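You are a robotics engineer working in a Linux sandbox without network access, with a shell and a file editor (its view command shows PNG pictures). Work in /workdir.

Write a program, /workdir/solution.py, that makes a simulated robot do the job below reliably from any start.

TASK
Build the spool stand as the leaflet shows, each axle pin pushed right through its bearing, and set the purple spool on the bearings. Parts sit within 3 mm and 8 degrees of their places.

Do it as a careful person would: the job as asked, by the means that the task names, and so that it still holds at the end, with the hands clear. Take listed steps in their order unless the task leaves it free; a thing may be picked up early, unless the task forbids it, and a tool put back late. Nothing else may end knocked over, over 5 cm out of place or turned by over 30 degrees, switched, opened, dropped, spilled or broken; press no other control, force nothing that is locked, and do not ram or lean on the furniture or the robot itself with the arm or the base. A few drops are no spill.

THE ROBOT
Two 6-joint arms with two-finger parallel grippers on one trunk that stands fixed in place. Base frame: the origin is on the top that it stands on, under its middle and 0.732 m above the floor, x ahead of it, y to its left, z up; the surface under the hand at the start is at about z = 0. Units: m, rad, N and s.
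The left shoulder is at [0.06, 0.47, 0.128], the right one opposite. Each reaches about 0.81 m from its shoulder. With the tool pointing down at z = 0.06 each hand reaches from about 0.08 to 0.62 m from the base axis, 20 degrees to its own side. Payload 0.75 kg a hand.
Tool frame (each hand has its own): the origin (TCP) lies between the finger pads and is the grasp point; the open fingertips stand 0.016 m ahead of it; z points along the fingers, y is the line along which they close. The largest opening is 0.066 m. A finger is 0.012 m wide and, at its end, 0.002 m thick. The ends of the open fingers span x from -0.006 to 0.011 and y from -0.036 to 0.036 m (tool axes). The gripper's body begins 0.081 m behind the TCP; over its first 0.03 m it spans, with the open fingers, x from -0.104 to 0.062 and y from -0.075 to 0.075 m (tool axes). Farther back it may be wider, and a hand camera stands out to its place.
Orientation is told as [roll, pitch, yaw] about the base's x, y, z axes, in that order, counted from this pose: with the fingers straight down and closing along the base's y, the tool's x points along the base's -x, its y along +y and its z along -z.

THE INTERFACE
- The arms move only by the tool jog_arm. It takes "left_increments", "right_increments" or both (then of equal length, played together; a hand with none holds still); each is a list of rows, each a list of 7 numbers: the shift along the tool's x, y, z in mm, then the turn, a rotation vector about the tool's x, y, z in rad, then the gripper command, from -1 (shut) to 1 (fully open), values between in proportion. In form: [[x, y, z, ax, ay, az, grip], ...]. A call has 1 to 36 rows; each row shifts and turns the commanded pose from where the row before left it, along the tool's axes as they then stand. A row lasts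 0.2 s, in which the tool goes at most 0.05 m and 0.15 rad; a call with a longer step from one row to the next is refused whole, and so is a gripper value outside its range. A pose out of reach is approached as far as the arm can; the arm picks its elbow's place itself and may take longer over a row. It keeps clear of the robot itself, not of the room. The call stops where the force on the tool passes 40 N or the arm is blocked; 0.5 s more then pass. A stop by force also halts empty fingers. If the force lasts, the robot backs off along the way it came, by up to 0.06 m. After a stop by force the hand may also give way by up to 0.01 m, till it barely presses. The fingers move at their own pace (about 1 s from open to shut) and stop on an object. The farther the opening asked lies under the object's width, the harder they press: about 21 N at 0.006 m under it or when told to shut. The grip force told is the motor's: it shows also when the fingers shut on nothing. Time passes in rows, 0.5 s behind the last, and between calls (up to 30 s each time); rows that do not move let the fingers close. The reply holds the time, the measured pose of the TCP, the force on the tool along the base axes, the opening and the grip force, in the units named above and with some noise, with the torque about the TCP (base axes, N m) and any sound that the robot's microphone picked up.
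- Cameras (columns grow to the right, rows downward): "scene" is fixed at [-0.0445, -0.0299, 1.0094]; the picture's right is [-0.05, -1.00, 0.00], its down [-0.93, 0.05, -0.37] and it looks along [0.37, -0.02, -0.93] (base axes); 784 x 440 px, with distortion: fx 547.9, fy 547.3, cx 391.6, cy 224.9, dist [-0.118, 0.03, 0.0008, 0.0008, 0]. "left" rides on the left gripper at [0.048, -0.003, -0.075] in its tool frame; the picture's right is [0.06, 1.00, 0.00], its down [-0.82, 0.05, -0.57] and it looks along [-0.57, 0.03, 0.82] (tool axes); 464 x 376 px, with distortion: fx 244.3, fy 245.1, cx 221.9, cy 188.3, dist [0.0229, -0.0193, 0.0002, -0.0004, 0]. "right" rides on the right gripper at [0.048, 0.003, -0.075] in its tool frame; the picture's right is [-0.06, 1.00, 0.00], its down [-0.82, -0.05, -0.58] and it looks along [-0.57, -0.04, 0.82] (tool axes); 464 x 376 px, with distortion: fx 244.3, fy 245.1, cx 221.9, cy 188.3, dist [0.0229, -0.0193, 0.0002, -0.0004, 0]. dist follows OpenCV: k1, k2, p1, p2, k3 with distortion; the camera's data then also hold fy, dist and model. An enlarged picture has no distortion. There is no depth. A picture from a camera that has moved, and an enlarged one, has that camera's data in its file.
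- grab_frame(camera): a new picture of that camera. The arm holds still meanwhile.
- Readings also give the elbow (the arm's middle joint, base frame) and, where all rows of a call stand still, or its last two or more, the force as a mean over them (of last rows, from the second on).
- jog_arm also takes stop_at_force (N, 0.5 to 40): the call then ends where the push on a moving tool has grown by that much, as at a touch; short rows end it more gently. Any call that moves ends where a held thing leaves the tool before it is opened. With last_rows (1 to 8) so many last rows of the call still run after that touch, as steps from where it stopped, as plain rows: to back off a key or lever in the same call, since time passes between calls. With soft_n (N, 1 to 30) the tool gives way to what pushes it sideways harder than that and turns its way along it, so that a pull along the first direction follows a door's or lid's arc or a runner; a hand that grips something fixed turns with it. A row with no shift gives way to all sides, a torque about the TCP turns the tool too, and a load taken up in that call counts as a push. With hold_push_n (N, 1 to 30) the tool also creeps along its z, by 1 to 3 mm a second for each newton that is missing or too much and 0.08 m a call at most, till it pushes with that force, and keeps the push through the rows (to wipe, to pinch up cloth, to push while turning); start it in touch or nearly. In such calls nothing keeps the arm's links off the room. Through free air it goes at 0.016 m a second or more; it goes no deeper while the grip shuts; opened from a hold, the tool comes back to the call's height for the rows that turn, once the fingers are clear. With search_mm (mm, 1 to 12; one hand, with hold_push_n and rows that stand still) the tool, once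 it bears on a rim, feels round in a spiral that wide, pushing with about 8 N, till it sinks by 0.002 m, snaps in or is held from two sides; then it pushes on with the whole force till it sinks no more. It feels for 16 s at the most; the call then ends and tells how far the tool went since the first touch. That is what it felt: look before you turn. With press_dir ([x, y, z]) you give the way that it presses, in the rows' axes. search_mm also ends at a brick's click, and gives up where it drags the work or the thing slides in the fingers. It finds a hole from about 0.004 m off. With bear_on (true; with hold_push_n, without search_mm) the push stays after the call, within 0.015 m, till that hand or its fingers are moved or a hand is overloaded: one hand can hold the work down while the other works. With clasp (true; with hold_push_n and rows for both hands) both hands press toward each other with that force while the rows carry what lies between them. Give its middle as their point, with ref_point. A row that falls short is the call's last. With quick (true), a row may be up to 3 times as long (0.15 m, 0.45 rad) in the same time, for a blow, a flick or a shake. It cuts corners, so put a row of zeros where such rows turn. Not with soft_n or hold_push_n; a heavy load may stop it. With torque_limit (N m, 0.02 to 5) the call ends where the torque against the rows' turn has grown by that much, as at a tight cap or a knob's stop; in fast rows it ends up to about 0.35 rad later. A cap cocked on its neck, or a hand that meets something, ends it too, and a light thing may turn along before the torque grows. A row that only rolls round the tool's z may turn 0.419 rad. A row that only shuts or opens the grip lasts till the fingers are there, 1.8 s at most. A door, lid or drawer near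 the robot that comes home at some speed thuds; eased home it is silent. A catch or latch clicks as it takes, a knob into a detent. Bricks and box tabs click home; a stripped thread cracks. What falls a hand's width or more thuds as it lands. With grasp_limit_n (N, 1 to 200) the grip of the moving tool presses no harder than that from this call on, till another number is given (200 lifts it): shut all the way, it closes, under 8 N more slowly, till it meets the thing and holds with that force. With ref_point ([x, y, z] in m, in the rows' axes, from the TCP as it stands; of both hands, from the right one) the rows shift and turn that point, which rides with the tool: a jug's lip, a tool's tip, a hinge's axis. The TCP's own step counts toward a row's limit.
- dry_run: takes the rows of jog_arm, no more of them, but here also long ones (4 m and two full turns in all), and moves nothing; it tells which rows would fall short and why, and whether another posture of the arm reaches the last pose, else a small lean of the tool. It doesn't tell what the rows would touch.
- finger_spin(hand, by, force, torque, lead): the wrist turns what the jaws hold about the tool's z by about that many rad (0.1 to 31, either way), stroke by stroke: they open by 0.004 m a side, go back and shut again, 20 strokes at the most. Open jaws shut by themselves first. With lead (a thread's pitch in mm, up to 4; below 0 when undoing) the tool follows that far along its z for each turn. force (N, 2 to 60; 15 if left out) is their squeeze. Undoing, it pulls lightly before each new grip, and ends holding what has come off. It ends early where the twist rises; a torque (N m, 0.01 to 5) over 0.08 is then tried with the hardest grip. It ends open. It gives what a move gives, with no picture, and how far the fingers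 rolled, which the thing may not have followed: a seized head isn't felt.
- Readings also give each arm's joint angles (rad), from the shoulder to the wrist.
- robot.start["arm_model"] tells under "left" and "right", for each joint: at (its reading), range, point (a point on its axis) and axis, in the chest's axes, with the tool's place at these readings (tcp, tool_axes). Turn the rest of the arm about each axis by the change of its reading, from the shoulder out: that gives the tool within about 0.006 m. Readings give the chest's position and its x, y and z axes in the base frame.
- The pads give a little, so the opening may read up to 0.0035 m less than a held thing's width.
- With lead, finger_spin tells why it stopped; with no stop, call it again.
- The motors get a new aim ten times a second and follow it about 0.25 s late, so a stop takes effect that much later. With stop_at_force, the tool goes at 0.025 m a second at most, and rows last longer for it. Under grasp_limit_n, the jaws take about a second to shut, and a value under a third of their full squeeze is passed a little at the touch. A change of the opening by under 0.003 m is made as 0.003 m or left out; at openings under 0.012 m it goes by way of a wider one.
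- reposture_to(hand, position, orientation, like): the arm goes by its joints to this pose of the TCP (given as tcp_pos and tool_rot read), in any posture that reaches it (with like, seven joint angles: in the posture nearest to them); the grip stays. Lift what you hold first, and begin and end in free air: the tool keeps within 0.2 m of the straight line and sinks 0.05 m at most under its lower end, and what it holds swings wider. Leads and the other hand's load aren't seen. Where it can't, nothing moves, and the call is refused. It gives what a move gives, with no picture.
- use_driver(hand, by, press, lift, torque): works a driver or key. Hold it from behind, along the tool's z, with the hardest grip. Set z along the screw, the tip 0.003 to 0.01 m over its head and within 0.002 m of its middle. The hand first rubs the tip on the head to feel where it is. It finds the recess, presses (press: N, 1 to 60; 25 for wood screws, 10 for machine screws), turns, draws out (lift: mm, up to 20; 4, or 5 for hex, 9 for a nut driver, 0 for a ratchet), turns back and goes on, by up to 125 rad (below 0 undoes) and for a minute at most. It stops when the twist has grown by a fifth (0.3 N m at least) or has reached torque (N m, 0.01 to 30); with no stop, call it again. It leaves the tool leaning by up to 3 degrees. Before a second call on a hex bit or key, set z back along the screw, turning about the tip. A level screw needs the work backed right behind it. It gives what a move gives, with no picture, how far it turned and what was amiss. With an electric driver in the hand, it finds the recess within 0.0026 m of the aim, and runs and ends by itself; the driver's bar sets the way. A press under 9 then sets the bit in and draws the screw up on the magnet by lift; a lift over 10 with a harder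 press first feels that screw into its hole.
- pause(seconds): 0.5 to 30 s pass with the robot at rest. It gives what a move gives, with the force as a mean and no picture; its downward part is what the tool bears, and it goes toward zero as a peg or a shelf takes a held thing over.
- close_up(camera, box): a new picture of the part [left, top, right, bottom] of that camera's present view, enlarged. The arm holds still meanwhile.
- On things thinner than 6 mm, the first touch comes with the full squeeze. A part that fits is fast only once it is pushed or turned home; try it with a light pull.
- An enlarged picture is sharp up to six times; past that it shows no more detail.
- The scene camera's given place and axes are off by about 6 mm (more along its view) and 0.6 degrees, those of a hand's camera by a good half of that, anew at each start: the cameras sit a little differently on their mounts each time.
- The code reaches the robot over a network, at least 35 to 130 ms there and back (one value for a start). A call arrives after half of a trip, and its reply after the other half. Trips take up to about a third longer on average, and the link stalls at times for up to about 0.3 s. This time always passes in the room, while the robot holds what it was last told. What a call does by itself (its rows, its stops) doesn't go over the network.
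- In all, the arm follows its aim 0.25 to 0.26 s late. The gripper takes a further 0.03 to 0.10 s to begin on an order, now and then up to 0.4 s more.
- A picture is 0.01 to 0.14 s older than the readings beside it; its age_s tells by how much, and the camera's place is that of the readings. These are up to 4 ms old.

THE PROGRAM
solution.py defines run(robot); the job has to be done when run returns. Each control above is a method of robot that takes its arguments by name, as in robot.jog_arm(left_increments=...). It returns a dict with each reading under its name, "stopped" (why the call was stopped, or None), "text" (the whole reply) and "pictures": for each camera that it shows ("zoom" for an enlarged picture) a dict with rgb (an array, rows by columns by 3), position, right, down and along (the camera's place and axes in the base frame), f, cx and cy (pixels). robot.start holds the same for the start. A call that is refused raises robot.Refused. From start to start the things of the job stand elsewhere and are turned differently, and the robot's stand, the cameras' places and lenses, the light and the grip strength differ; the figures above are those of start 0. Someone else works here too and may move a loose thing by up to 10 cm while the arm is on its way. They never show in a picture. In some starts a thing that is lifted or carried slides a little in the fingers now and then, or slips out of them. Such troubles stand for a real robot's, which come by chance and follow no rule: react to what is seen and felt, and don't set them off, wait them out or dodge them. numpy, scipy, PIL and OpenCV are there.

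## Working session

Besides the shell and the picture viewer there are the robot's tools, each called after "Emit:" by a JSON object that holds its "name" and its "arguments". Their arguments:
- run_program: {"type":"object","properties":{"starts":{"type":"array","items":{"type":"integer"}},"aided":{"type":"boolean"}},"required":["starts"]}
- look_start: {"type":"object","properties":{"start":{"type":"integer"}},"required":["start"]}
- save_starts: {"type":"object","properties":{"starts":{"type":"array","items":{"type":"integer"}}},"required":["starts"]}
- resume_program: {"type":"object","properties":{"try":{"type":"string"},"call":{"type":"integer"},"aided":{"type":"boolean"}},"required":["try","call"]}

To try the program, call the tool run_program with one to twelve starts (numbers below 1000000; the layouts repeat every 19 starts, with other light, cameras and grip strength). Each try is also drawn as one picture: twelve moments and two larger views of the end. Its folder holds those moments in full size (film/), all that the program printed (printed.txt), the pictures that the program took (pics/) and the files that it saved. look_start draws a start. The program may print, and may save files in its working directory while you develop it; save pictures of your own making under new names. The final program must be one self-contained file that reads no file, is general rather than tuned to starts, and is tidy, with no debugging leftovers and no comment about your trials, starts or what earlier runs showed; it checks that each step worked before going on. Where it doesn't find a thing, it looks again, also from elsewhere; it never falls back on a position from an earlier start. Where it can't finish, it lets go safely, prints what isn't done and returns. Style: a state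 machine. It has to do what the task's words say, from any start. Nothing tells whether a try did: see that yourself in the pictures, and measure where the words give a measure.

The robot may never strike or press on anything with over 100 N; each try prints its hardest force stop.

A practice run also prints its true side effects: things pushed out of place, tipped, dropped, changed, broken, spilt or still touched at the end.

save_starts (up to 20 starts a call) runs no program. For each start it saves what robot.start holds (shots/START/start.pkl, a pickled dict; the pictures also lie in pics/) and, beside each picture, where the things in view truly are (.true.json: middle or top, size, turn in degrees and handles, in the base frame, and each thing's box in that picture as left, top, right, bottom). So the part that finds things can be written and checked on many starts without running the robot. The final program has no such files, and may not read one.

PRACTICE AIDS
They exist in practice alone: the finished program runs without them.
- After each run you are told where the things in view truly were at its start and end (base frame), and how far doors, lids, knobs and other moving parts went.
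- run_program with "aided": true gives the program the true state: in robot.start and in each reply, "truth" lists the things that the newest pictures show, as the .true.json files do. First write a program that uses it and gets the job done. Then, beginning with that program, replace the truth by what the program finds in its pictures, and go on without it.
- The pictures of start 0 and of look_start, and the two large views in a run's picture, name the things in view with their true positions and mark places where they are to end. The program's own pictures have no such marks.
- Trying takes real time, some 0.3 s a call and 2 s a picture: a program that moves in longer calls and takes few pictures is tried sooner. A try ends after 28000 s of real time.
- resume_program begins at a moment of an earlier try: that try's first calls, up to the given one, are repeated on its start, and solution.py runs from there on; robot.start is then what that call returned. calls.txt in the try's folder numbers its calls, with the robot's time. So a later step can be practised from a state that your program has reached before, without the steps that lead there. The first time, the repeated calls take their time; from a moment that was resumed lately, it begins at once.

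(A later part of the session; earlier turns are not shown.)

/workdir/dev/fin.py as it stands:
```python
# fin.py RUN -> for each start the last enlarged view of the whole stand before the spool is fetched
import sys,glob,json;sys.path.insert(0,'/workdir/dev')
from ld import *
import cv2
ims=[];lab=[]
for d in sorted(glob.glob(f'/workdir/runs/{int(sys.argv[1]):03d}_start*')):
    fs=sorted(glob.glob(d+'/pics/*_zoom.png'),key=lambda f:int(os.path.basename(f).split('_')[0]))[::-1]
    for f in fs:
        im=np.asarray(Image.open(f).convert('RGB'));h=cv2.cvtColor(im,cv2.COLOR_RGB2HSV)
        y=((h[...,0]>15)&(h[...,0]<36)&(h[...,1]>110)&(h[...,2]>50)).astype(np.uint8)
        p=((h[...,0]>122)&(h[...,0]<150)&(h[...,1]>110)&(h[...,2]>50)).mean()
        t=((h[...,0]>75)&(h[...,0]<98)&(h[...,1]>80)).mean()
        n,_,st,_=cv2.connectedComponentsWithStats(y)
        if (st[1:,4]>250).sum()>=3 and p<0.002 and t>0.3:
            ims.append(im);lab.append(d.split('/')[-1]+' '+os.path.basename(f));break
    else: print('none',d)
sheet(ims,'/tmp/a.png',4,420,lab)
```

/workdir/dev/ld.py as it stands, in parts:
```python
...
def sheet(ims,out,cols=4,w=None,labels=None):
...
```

Emit:
{"name": "run_program", "arguments": {"starts": [1012,1013,1014,1015,1016,1017,1018,1019,1020,1021,1022,1023], "aided": false}}

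```text
start 1012: the program ran to its end; ended at 664 s after 407 calls; force stops 0; side effects: none; picture: runs/045_start1012/film.png
truly, at the start (base frame, m): ball bearing middle [0.384, 0.265, 0.02], turned 0.0 degrees; axle pin middle [0.271, 0.265, 0.017], turned -90.0 degrees; ball bearing middle [0.384, 0.217, 0.02], turned 0.0 degrees; axle pin middle [0.271, 0.213, 0.017], turned -90.0 degrees; ball bearing middle [0.384, 0.169, 0.02], turned 0.0 degrees; axle pin middle [0.271, 0.161, 0.017], turned -90.0 degrees; ball bearing middle [0.384, 0.121, 0.02], turned 0.0 degrees; axle pin middle [0.271, 0.109, 0.017], turned -90.0 degrees; small filament spool middle [0.348, -0.339, 0.079], turned 66.0 degrees; stand base middle [0.315, -0.025, 0.022], turned -90.0 degrees; stand kit board middle [0.325, -0.025, 0.009], turned -90.0 degrees; spool stand leaflet middle [0.595, 0.07, 0.133], turned -89.0 degrees
truly, at the end (base frame, m): ball bearing middle [0.278, -0.002, 0.026], turned 0.0 degrees; axle pin middle [0.278, 0.005, 0.026], turned -180.0 degrees; ball bearing middle [0.351, -0.002, 0.026], turned -1.0 degrees; axle pin middle [0.35, 0.005, 0.026], turned -180.0 degrees; ball bearing middle [0.278, -0.049, 0.026], turned 179.0 degrees; axle pin middle [0.278, -0.055, 0.026], turned 0.0 degrees; small filament spool middle [0.314, -0.025, 0.098], turned 90.0 degrees
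The stand is built and the spool is on it.

start 1013: the program ran to its end; ended at 791 s after 483 calls; force stops 0; side effects: none; picture: runs/045_start1013/film.png
truly, at the start (base frame, m): ball bearing middle [0.334, 0.265, 0.02], turned 0.0 degrees; axle pin middle [0.221, 0.265, 0.017], turned -90.0 degrees; ball bearing middle [0.334, 0.217, 0.02], turned 0.0 degrees; axle pin middle [0.221, 0.213, 0.017], turned -90.0 degrees; ball bearing middle [0.334, 0.169, 0.02], turned 0.0 degrees; axle pin middle [0.221, 0.161, 0.017], turned -90.0 degrees; ball bearing middle [0.334, 0.121, 0.02], turned 0.0 degrees; axle pin middle [0.221, 0.109, 0.017], turned -90.0 degrees; small filament spool middle [0.313, -0.169, 0.079], turned 165.0 degrees; stand base middle [0.265, -0.025, 0.022], turned -90.0 degrees; stand kit board middle [0.275, -0.025, 0.009], turned -90.0 degrees; spool stand leaflet middle [0.538, -0.01, 0.133], turned -90.0 degrees
truly, at the end (base frame, m): ball bearing middle [0.229, -0.001, 0.026], turned 1.0 degrees; axle pin middle [0.302, 0.006, 0.026], turned 180.0 degrees; axle pin middle [0.23, 0.006, 0.026], turned 180.0 degrees; ball bearing middle [0.303, -0.001, 0.026], turned 179.0 degrees; axle pin middle [0.229, -0.055, 0.026], turned 0.0 degrees; ball bearing middle [0.229, -0.048, 0.026], turned 0.0 degrees; axle pin middle [0.302, -0.055, 0.026], turned 0.0 degrees; small filament spool middle [0.266, -0.026, 0.098], turned 90.0 degrees
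Trouble in grasp: the left hand stopped: stopped in row 5 (left hand): the held thing left the tool; the commanded pose is now the measured one
The stand is built and the spool is on it.

start 1014: the program ran to its end; ended at 680 s after 414 calls; force stops 0; side effects: none; picture: runs/045_start1014/film.png
truly, at the start (base frame, m): ball bearing middle [0.384, 0.315, 0.02], turned 0.0 degrees; axle pin middle [0.271, 0.315, 0.017], turned -90.0 degrees; ball bearing middle [0.384, 0.267, 0.02], turned 0.0 degrees; axle pin middle [0.271, 0.263, 0.017], turned -90.0 degrees; ball bearing middle [0.384, 0.219, 0.02], turned 0.0 degrees; axle pin middle [0.271, 0.211, 0.017], turned -90.0 degrees; ball bearing middle [0.384, 0.171, 0.02], turned 0.0 degrees; axle pin middle [0.271, 0.159, 0.017], turned -90.0 degrees; small filament spool middle [0.428, -0.22, 0.079], turned 0.0 degrees; stand base middle [0.315, 0.025, 0.022], turned -90.0 degrees; stand kit board middle [0.325, 0.025, 0.009], turned -90.0 degrees; spool stand leaflet middle [0.595, 0.012, 0.133], turned -92.0 degrees
truly, at the end (base frame, m): ball bearing middle [0.352, 0.003, 0.026], turned 0.0 degrees; axle pin middle [0.28, 0.056, 0.026], turned -180.0 degrees; ball bearing middle [0.279, 0.049, 0.026], turned 0.0 degrees; axle pin middle [0.352, 0.056, 0.026], turned 180.0 degrees; ball bearing middle [0.353, 0.049, 0.026], turned 0.0 degrees; axle pin middle [0.28, -0.004, 0.026], turned 0.0 degrees; axle pin middle [0.352, -0.004, 0.026], turned 0.0 degrees; small filament spool middle [0.316, 0.026, 0.098], turned -90.0 degrees
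The stand is built and the spool is on it.

start 1015: the program ran to its end; ended at 835 s after 521 calls; force stops 0; side effects: none; picture: runs/045_start1015/film.png
truly, at the start (base frame, m): ball bearing middle [0.283, 0.265, 0.02], turned 0.0 degrees; axle pin middle [0.171, 0.265, 0.017], turned -90.0 degrees; ball bearing middle [0.283, 0.217, 0.02], turned 0.0 degrees; axle pin middle [0.171, 0.213, 0.017], turned -90.0 degrees; ball bearing middle [0.283, 0.169, 0.02], turned 0.0 degrees; axle pin middle [0.171, 0.161, 0.017], turned -90.0 degrees; ball bearing middle [0.284, 0.121, 0.02], turned 0.0 degrees; axle pin middle [0.171, 0.109, 0.017], turned -90.0 degrees; small filament spool middle [0.23, -0.191, 0.079], turned 61.0 degrees; spool stand leaflet middle [0.491, 0.017, 0.133], turned -89.0 degrees; stand base middle [0.215, -0.025, 0.022], turned -90.0 degrees; stand kit board middle [0.225, -0.025, 0.009], turned -90.0 degrees
truly, at the end (base frame, m): ball bearing middle [0.179, -0.049, 0.026], turned 1.0 degrees; axle pin middle [0.179, 0.005, 0.026], turned 180.0 degrees; axle pin middle [0.252, 0.005, 0.026], turned 180.0 degrees; ball bearing middle [0.252, -0.002, 0.026], turned -1.0 degrees; axle pin middle [0.179, -0.055, 0.026], turned 0.0 degrees; ball bearing middle [0.179, -0.002, 0.026], turned 180.0 degrees; small filament spool middle [0.216, -0.026, 0.098], turned 90.0 degrees
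The stand is built and the spool is on it.

start 1016: the program ran to its end; ended at 783 s after 482 calls; force stops 0; side effects: none; picture: runs/045_start1016/film.png
truly, at the start (base frame, m): ball bearing middle [0.333, 0.265, 0.02], turned 0.0 degrees; axle pin middle [0.221, 0.265, 0.017], turned -90.0 degrees; ball bearing middle [0.333, 0.217, 0.02], turned 0.0 degrees; axle pin middle [0.221, 0.213, 0.017], turned -90.0 degrees; ball bearing middle [0.333, 0.169, 0.02], turned 0.0 degrees; axle pin middle [0.221, 0.161, 0.017], turned -90.0 degrees; ball bearing middle [0.334, 0.121, 0.02], turned 0.0 degrees; axle pin middle [0.221, 0.109, 0.017], turned -90.0 degrees; small filament spool middle [0.289, -0.156, 0.079], turned 85.0 degrees; stand base middle [0.265, -0.025, 0.022], turned -90.0 degrees; stand kit board middle [0.275, -0.025, 0.009], turned -90.0 degrees; spool stand leaflet middle [0.542, -0.017, 0.133], turned -91.0 degrees
truly, at the end (base frame, m): ball bearing middle [0.23, -0.048, 0.026], turned 0.0 degrees; axle pin middle [0.229, 0.006, 0.026], turned 180.0 degrees; axle pin middle [0.302, 0.005, 0.026], turned 180.0 degrees; ball bearing middle [0.302, -0.002, 0.026], turned 0.0 degrees; axle pin middle [0.23, -0.055, 0.026], turned 0.0 degrees; ball bearing middle [0.229, -0.001, 0.026], turned -1.0 degrees; small filament spool middle [0.266, -0.025, 0.098], turned 90.0 degrees
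The stand is built and the spool is on it.

start 1017: the program ran to its end; ended at 718 s after 429 calls; force stops 0; side effects: none; picture: runs/045_start1017/film.png
truly, at the start (base frame, m): ball bearing middle [0.334, 0.315, 0.02], turned 0.0 degrees; axle pin middle [0.221, 0.315, 0.017], turned -90.0 degrees; ball bearing middle [0.334, 0.267, 0.02], turned 0.0 degrees; axle pin middle [0.221, 0.263, 0.017], turned -90.0 degrees; ball bearing middle [0.334, 0.219, 0.02], turned 0.0 degrees; axle pin middle [0.221, 0.211, 0.017], turned -90.0 degrees; ball bearing middle [0.334, 0.171, 0.02], turned 0.0 degrees; axle pin middle [0.221, 0.159, 0.017], turned -90.0 degrees; small filament spool middle [0.274, -0.1, 0.079], turned 104.0 degrees; stand base middle [0.265, 0.025, 0.022], turned -90.0 degrees; stand kit board middle [0.275, 0.025, 0.009], turned -90.0 degrees; spool stand leaflet middle [0.543, 0.042, 0.133], turned -92.0 degrees
truly, at the end (base frame, m): ball bearing middle [0.229, 0.049, 0.026], turned 0.0 degrees; axle pin middle [0.23, 0.056, 0.026], turned 180.0 degrees; ball bearing middle [0.302, 0.049, 0.026], turned 1.0 degrees; axle pin middle [0.302, 0.056, 0.026], turned -180.0 degrees; ball bearing middle [0.302, 0.003, 0.026], turned 178.0 degrees; axle pin middle [0.302, -0.004, 0.026], turned 0.0 degrees; small filament spool middle [0.266, 0.024, 0.098], turned -90.0 degrees
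The stand is built and the spool is on it.

start 1018: the program ran to its end; ended at 777 s after 470 calls; force stops 0; side effects: none; picture: runs/045_start1018/film.png
truly, at the start (base frame, m): ball bearing middle [0.434, 0.265, 0.02], turned 0.0 degrees; axle pin middle [0.321, 0.265, 0.017], turned -90.0 degrees; ball bearing middle [0.434, 0.217, 0.02], turned 0.0 degrees; axle pin middle [0.321, 0.213, 0.017], turned -90.0 degrees; ball bearing middle [0.434, 0.169, 0.02], turned 0.0 degrees; axle pin middle [0.321, 0.161, 0.017], turned -90.0 degrees; ball bearing middle [0.434, 0.121, 0.02], turned 0.0 degrees; axle pin middle [0.321, 0.109, 0.017], turned -90.0 degrees; small filament spool middle [0.477, -0.122, 0.079], turned 173.0 degrees; stand base middle [0.365, -0.025, 0.022], turned -90.0 degrees; stand kit board middle [0.375, -0.025, 0.009], turned -90.0 degrees; spool stand leaflet middle [0.637, -0.024, 0.133], turned -90.0 degrees
truly, at the end (base frame, m): ball bearing middle [0.402, -0.001, 0.026], turned 0.0 degrees; axle pin middle [0.329, 0.006, 0.026], turned 180.0 degrees; axle pin middle [0.402, 0.006, 0.026], turned 180.0 degrees; ball bearing middle [0.329, -0.001, 0.026], turned 0.0 degrees; small filament spool middle [0.366, -0.025, 0.098], turned -90.0 degrees
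The stand is built and the spool is on it.

start 1019: the program ran to its end; ended at 828 s after 495 calls; force stops 0; side effects: none; picture: runs/045_start1019/film.png
truly, at the start (base frame, m): ball bearing middle [0.284, 0.265, 0.02], turned 0.0 degrees; axle pin middle [0.171, 0.265, 0.017], turned -90.0 degrees; ball bearing middle [0.284, 0.217, 0.02], turned 0.0 degrees; axle pin middle [0.171, 0.213, 0.017], turned -90.0 degrees; ball bearing middle [0.284, 0.169, 0.02], turned 0.0 degrees; axle pin middle [0.171, 0.161, 0.017], turned -90.0 degrees; ball bearing middle [0.284, 0.121, 0.02], turned 0.0 degrees; axle pin middle [0.171, 0.109, 0.017], turned -90.0 degrees; small filament spool middle [0.194, -0.322, 0.079], turned -171.0 degrees; spool stand leaflet middle [0.498, -0.042, 0.133], turned -89.0 degrees; stand base middle [0.215, -0.025, 0.022], turned -90.0 degrees; stand kit board middle [0.225, -0.025, 0.009], turned -90.0 degrees
truly, at the end (base frame, m): ball bearing middle [0.179, -0.001, 0.026], turned 0.0 degrees; axle pin middle [0.179, 0.006, 0.026], turned 180.0 degrees; ball bearing middle [0.252, -0.002, 0.026], turned 0.0 degrees; axle pin middle [0.252, 0.005, 0.026], turned 180.0 degrees; ball bearing middle [0.179, -0.048, 0.026], turned 1.0 degrees; axle pin middle [0.179, -0.055, 0.026], turned 0.0 degrees; ball bearing middle [0.252, -0.049, 0.026], turned 178.0 degrees; axle pin middle [0.251, -0.056, 0.026], turned 0.0 degrees; small filament spool middle [0.215, -0.026, 0.098], turned -91.0 degrees
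Trouble in set_spool: the right hand stopped: stopped in row 5 (right hand): the held thing left the tool; the commanded pose is now the measured one
The stand is built and the spool is on it.

start 1020: the program ran to its end; ended at 786 s after 449 calls; force stops 0; side effects: none; picture: runs/045_start1020/film.png
truly, at the start (base frame, m): ball bearing middle [0.433, 0.265, 0.02], turned 0.0 degrees; axle pin middle [0.321, 0.265, 0.017], turned -90.0 degrees; ball bearing middle [0.433, 0.217, 0.02], turned 0.0 degrees; axle pin middle [0.321, 0.213, 0.017], turned -90.0 degrees; ball bearing middle [0.433, 0.169, 0.02], turned 0.0 degrees; axle pin middle [0.321, 0.161, 0.017], turned -90.0 degrees; ball bearing middle [0.434, 0.121, 0.02], turned 0.0 degrees; axle pin middle [0.321, 0.109, 0.017], turned -90.0 degrees; small filament spool middle [0.408, -0.193, 0.079], turned -153.0 degrees; stand base middle [0.365, -0.025, 0.022], turned -90.0 degrees; stand kit board middle [0.375, -0.025, 0.009], turned -90.0 degrees; spool stand leaflet middle [0.647, 0.028, 0.133], turned -91.0 degrees
truly, at the end (base frame, m): axle pin middle [0.329, 0.006, 0.026], turned 180.0 degrees; axle pin middle [0.402, 0.006, 0.026], turned 180.0 degrees; ball bearing middle [0.329, -0.001, 0.026], turned 0.0 degrees; axle pin middle [0.329, -0.055, 0.026], turned 0.0 degrees; ball bearing middle [0.402, -0.001, 0.026], turned 0.0 degrees; axle pin middle [0.402, -0.055, 0.026], turned 0.0 degrees; small filament spool middle [0.366, -0.026, 0.098], turned -90.0 degrees
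The stand is built and the spool is on it.

start 1021: the program ran to its end; ended at 702 s after 440 calls; force stops 0; side effects: none; picture: runs/045_start1021/film.png
truly, at the start (base frame, m): ball bearing middle [0.384, 0.315, 0.02], turned 0.0 degrees; axle pin middle [0.271, 0.315, 0.017], turned -90.0 degrees; ball bearing middle [0.384, 0.267, 0.02], turned 0.0 degrees; axle pin middle [0.271, 0.263, 0.017], turned -90.0 degrees; ball bearing middle [0.384, 0.219, 0.02], turned 0.0 degrees; axle pin middle [0.271, 0.211, 0.017], turned -90.0 degrees; ball bearing middle [0.384, 0.171, 0.02], turned 0.0 degrees; axle pin middle [0.271, 0.159, 0.017], turned -90.0 degrees; small filament spool middle [0.315, -0.224, 0.079], turned -14.0 degrees; stand base middle [0.315, 0.025, 0.022], turned -90.0 degrees; stand kit board middle [0.325, 0.025, 0.009], turned -90.0 degrees; spool stand leaflet middle [0.592, -0.011, 0.133], turned -89.0 degrees
truly, at the end (base frame, m): ball bearing middle [0.352, 0.049, 0.026], turned 179.0 degrees; axle pin middle [0.279, 0.056, 0.026], turned -180.0 degrees; axle pin middle [0.352, 0.056, 0.026], turned -180.0 degrees; ball bearing middle [0.279, 0.049, 0.026], turned 0.0 degrees; ball bearing middle [0.352, 0.002, 0.026], turned 2.0 degrees; axle pin middle [0.352, -0.005, 0.026], turned 0.0 degrees; small filament spool middle [0.315, 0.025, 0.098], turned 90.0 degrees
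The stand is built and the spool is on it.

start 1022: the program ran to its end; ended at 756 s after 464 calls; force stops 0; side effects: none; picture: runs/045_start1022/film.png
truly, at the start (base frame, m): ball bearing middle [0.334, 0.265, 0.02], turned 0.0 degrees; axle pin middle [0.221, 0.265, 0.017], turned -90.0 degrees; ball bearing middle [0.334, 0.217, 0.02], turned 0.0 degrees; axle pin middle [0.221, 0.213, 0.017], turned -90.0 degrees; ball bearing middle [0.334, 0.169, 0.02], turned 0.0 degrees; axle pin middle [0.221, 0.161, 0.017], turned -90.0 degrees; ball bearing middle [0.334, 0.121, 0.02], turned 0.0 degrees; axle pin middle [0.221, 0.109, 0.017], turned -90.0 degrees; small filament spool middle [0.265, -0.232, 0.079], turned -21.0 degrees; stand base middle [0.265, -0.025, 0.022], turned -90.0 degrees; stand kit board middle [0.275, -0.025, 0.009], turned -90.0 degrees; spool stand leaflet middle [0.54, -0.043, 0.133], turned -91.0 degrees
truly, at the end (base frame, m): ball bearing middle [0.23, -0.001, 0.026], turned -1.0 degrees; axle pin middle [0.23, 0.006, 0.026], turned 180.0 degrees; ball bearing middle [0.302, -0.001, 0.026], turned 0.0 degrees; axle pin middle [0.302, 0.006, 0.026], turned 180.0 degrees; ball bearing middle [0.229, -0.048, 0.026], turned 0.0 degrees; axle pin middle [0.229, -0.055, 0.026], turned 0.0 degrees; axle pin middle [0.302, -0.055, 0.026], turned 0.0 degrees; small filament spool middle [0.266, -0.025, 0.098], turned -90.0 degrees
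The stand is built and the spool is on it.

start 1023: the program ran to its end; ended at 720 s after 440 calls; force stops 0; side effects: none; picture: runs/045_start1023/film.png
truly, at the start (base frame, m): ball bearing middle [0.434, 0.315, 0.02], turned 0.0 degrees; axle pin middle [0.321, 0.315, 0.017], turned -90.0 degrees; ball bearing middle [0.434, 0.267, 0.02], turned 0.0 degrees; axle pin middle [0.321, 0.263, 0.017], turned -90.0 degrees; ball bearing middle [0.434, 0.219, 0.02], turned 0.0 degrees; axle pin middle [0.321, 0.211, 0.017], turned -90.0 degrees; ball bearing middle [0.434, 0.171, 0.02], turned 0.0 degrees; axle pin middle [0.321, 0.159, 0.017], turned -90.0 degrees; small filament spool middle [0.378, -0.242, 0.079], turned -161.0 degrees; stand base middle [0.365, 0.025, 0.022], turned -90.0 degrees; stand kit board middle [0.375, 0.025, 0.009], turned -90.0 degrees; spool stand leaflet middle [0.635, 0.041, 0.133], turned -90.0 degrees
truly, at the end (base frame, m): axle pin middle [0.329, 0.056, 0.026], turned 180.0 degrees; axle pin middle [0.402, 0.056, 0.026], turned -180.0 degrees; ball bearing middle [0.402, 0.049, 0.026], turned -180.0 degrees; axle pin middle [0.329, -0.005, 0.026], turned 0.0 degrees; ball bearing middle [0.329, 0.049, 0.026], turned 179.0 degrees; axle pin middle [0.402, -0.005, 0.026], turned 0.0 degrees; small filament spool middle [0.366, 0.024, 0.098], turned 90.0 degrees
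The stand is built and the spool is on it.
```

```bash
cd /workdir && python dev/fin.py 45; cp /tmp/a.png /tmp/b.png; ls runs/045_start1019/pics | grep png | sed 's/.png//' | tail -42 | tr '\n' ' '; echo; tail -62 runs/045_start1019/calls.txt | awk '{print $1,$2,$4}' | tr '\n' ';'; echo; grep reposture runs/045_start1013/calls.txt;  ls runs/045_start1013/pics | grep png | sed 's/.png//' | head -62 | tr '\n' ' '
```

```text
419_right 420_zoom 423_right 439_right 440_zoom 441_scene 444_right 450_right 453_left 463_scene 464_scene 465_scene 466_scene 469_left 472_left 474_scene 477_left 480_left 483_left 486_left 490_right 494_right 497_right 498_scene 501_right 507_right 510_left 513_left 514_zoom 515_zoom 518_left 519_zoom 520_zoom 524_left 525_zoom 526_zoom 529_left 530_zoom 531_zoom 535_left 536_zoom 537_zoom 
434 720.6 grab_frame;435 724.9 jog_arm;436 726.1 pause;437 726.2 grab_frame;438 730.7 jog_arm;439 731.8 pause;440 731.9 grab_frame;441 736.4 jog_arm;442 737.5 pause;443 737.7 grab_frame;444 742.2 jog_arm;445 746.9 jog_arm;446 748.0 pause;447 748.2 grab_frame;448 752.9 jog_arm;449 754.0 pause;450 754.1 grab_frame;451 758.6 jog_arm;452 759.7 pause;453 759.9 grab_frame;454 760.2 grab_frame;455 764.8 jog_arm;456 766.0 pause;457 766.1 grab_frame;458 773.3 jog_arm;459 775.8 jog_arm;460 777.5 jog_arm;461 779.8 jog_arm;462 781.0 pause;463 781.1 grab_frame;464 787.0 jog_arm;465 788.1 pause;466 788.3 grab_frame;467 794.7 jog_arm;468 795.8 pause;469 796.0 grab_frame;470 796.1 close_up;471 796.3 close_up;472 798.6 jog_arm;473 799.8 pause;474 799.9 grab_frame;475 800.0 close_up;476 800.2 close_up;477 801.8 jog_arm;478 803.1 pause;479 803.3 grab_frame;480 803.4 close_up;481 803.6 close_up;482 806.5 jog_arm;483 807.6 pause;484 807.8 grab_frame;485 808.0 close_up;486 808.1 close_up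;487 809.6 jog_arm;488 811.7 jog_arm;489 812.8 pause;490 813.0 grab_frame;491 813.1 close_up;492 813.3 close_up;493 815.8 jog_arm;494 821.3 jog_arm;495 828.1 jog_arm;
2 3.9 s reposture_to
4 9.5 s reposture_to
136 223.0 s reposture_to
138 225.8 s reposture_to
000_left 000_right 000_scene 006_scene 010_right 011_zoom 015_right 016_zoom 020_right 021_zoom 027_left 028_zoom 032_left 033_zoom 037_left 038_zoom 039_scene 040_scene 045_right 049_right 057_right 064_scene 066_scene 067_scene 068_zoom 069_zoom 073_left 074_scene 078_left 079_zoom 082_left 083_zoom 084_scene 088_left 089_zoom 098_left 108_left 109_zoom 110_scene 112_scene 113_scene 114_zoom 115_zoom 118_left 119_zoom 120_scene 123_left 124_zoom 132_left 140_left 141_zoom 142_scene 145_left 146_zoom 163_scene 164_scene 165_scene 166_zoom 167_zoom 168_zoom 171_left 172_zoom 
```

View /tmp/b.png

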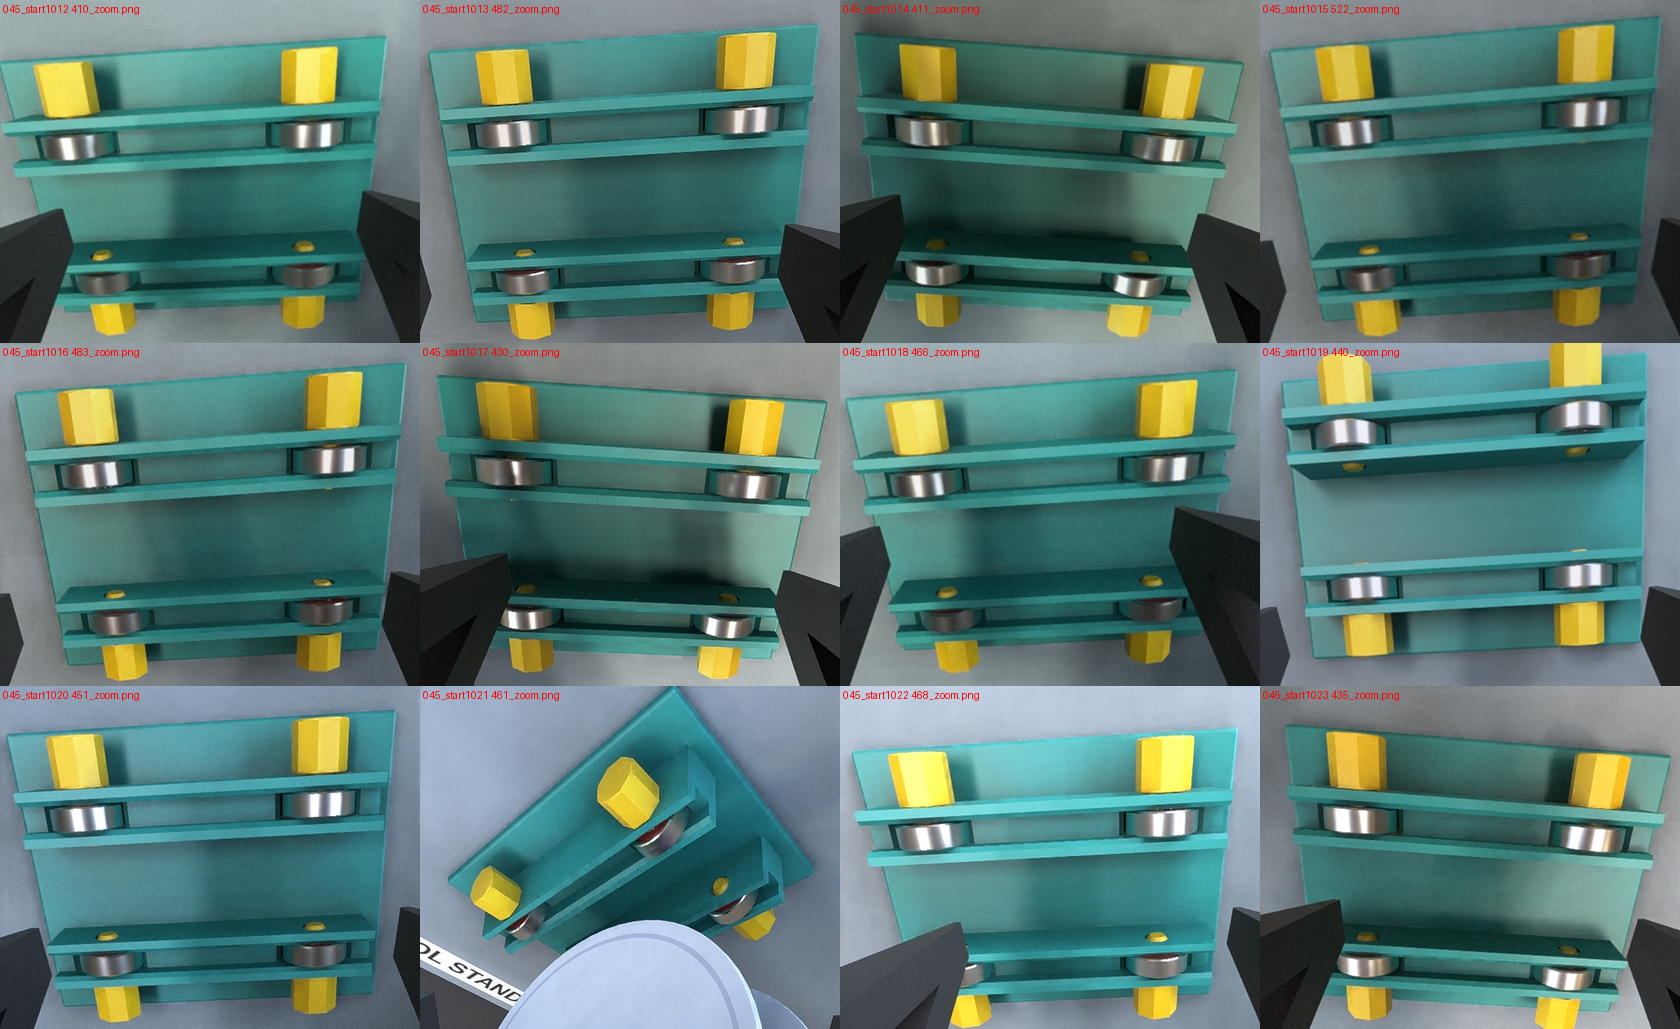

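```bash
cd /workdir && ls runs/045_start1021/pics | grep png | sed 's/.png//' | tail -28 | tr '\n' ' '; cat > /tmp/s.py <<'E'
import sys,glob;sys.path.insert(0,'/workdir/dev')
from ld import *
def f(r,n): return glob.glob(f'/workdir/runs/045_start{r}/pics/{n:03d}_*.png')[0]
z=sorted(glob.glob('/workdir/runs/045_start1021/pics/*_zoom.png'))
sc=sorted(glob.glob('/workdir/runs/045_start1021/pics/*_scene.png'))[-1]
z=[a for a in z if a<sc][-1]
fs=[f(1019,n) for n in(444,450,453,463,494,497,535)]+[z]+[f(1013,n) for n in(145,146,166,171)]
sheet([np.asarray(Image.open(a).convert('RGB')) for a in fs],'/tmp/a.png',4,400,[a.split('/')[3][4:]+' '+os.path.basename(a) for a in fs])
E
python /tmp/s.py
```

```text
399_zoom 402_left 403_zoom 406_left 417_left 418_zoom 419_scene 423_left 424_zoom 427_left 441_left 442_zoom 443_scene 447_right 453_right 456_left 460_left 461_zoom 462_zoom 466_left 467_zoom 468_zoom 471_left 472_zoom 473_zoom 477_left 478_zoom 479_zoom 
```

View /tmp/a.png

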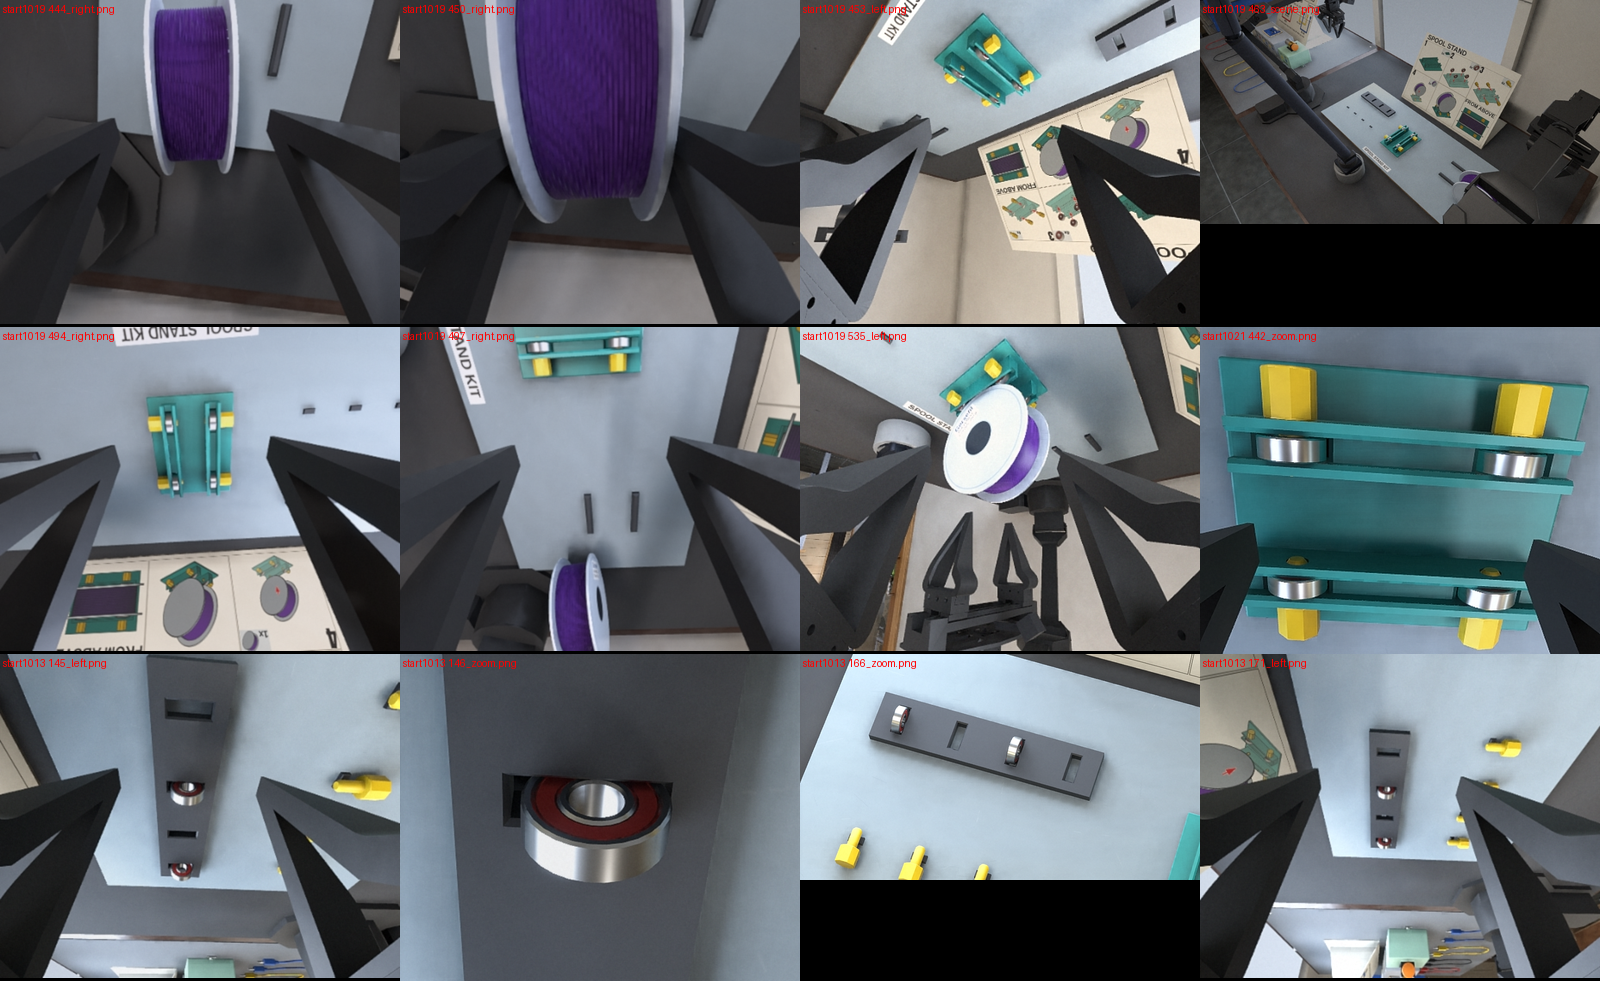

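```bash
cd /workdir && cmp solution.py runs/045_start1023/solution.py && echo "same file as tested"; cp solution.py dev/final_045.py; cp -r dev/src dev/src_045; grep -n "^import\|^from" solution.py; echo ---; grep -n -i "open(\|truth\|pickle\|\.save\|imwrite\|debug\|trial\|todo\|earlier\|sleep" solution.py; echo ---; grep -n "print(" solution.py; echo ---; grep -n "#" solution.py | cut -c1-140
```

```text
same file as tested
15:import functools
16:import itertools
18:import cv2
19:import numpy as np
20:from scipy.spatial import cKDTree
21:from scipy.spatial.transform import Rotation
---
356:        def misses(trial):
357:            return np.concatenate([((f[0].project(apply(trial, f[1])) - f[4]) * f[2]).sum(1) for f in found])
---
1484:                print(f"Trouble in {state.__name__}: {trouble}")
1889:            print(f"The push was cut short: {trouble}")
2086:                print(f"Trouble in clearing up: {trouble}")
2091:        print(f"Not done: {missing} not in place." if missing else "The stand is built and the spool is on it.")
---
28:# ---------------------------------------------------------------- geometry
128:# ---------------------------------------------------------------- pictures
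488:# ---------------------------------------------------------------- the things
580:# A pin's origin is where its shaft leaves the head, and the shaft runs along +y.
606:# The origin of a bearing and of the spool is its middle, and its axis is y.
718:# ---------------------------------------------------------------- arms
946:# ---------------------------------------------------------------- hands and their cameras
1043:# ---------------------------------------------------------------- what is known of the room
1153:# ---------------------------------------------------------------- ways to look at things and to hold them
1245:# ---------------------------------------------------------------- moving and looking
1463:# ---------------------------------------------------------------- the job
```

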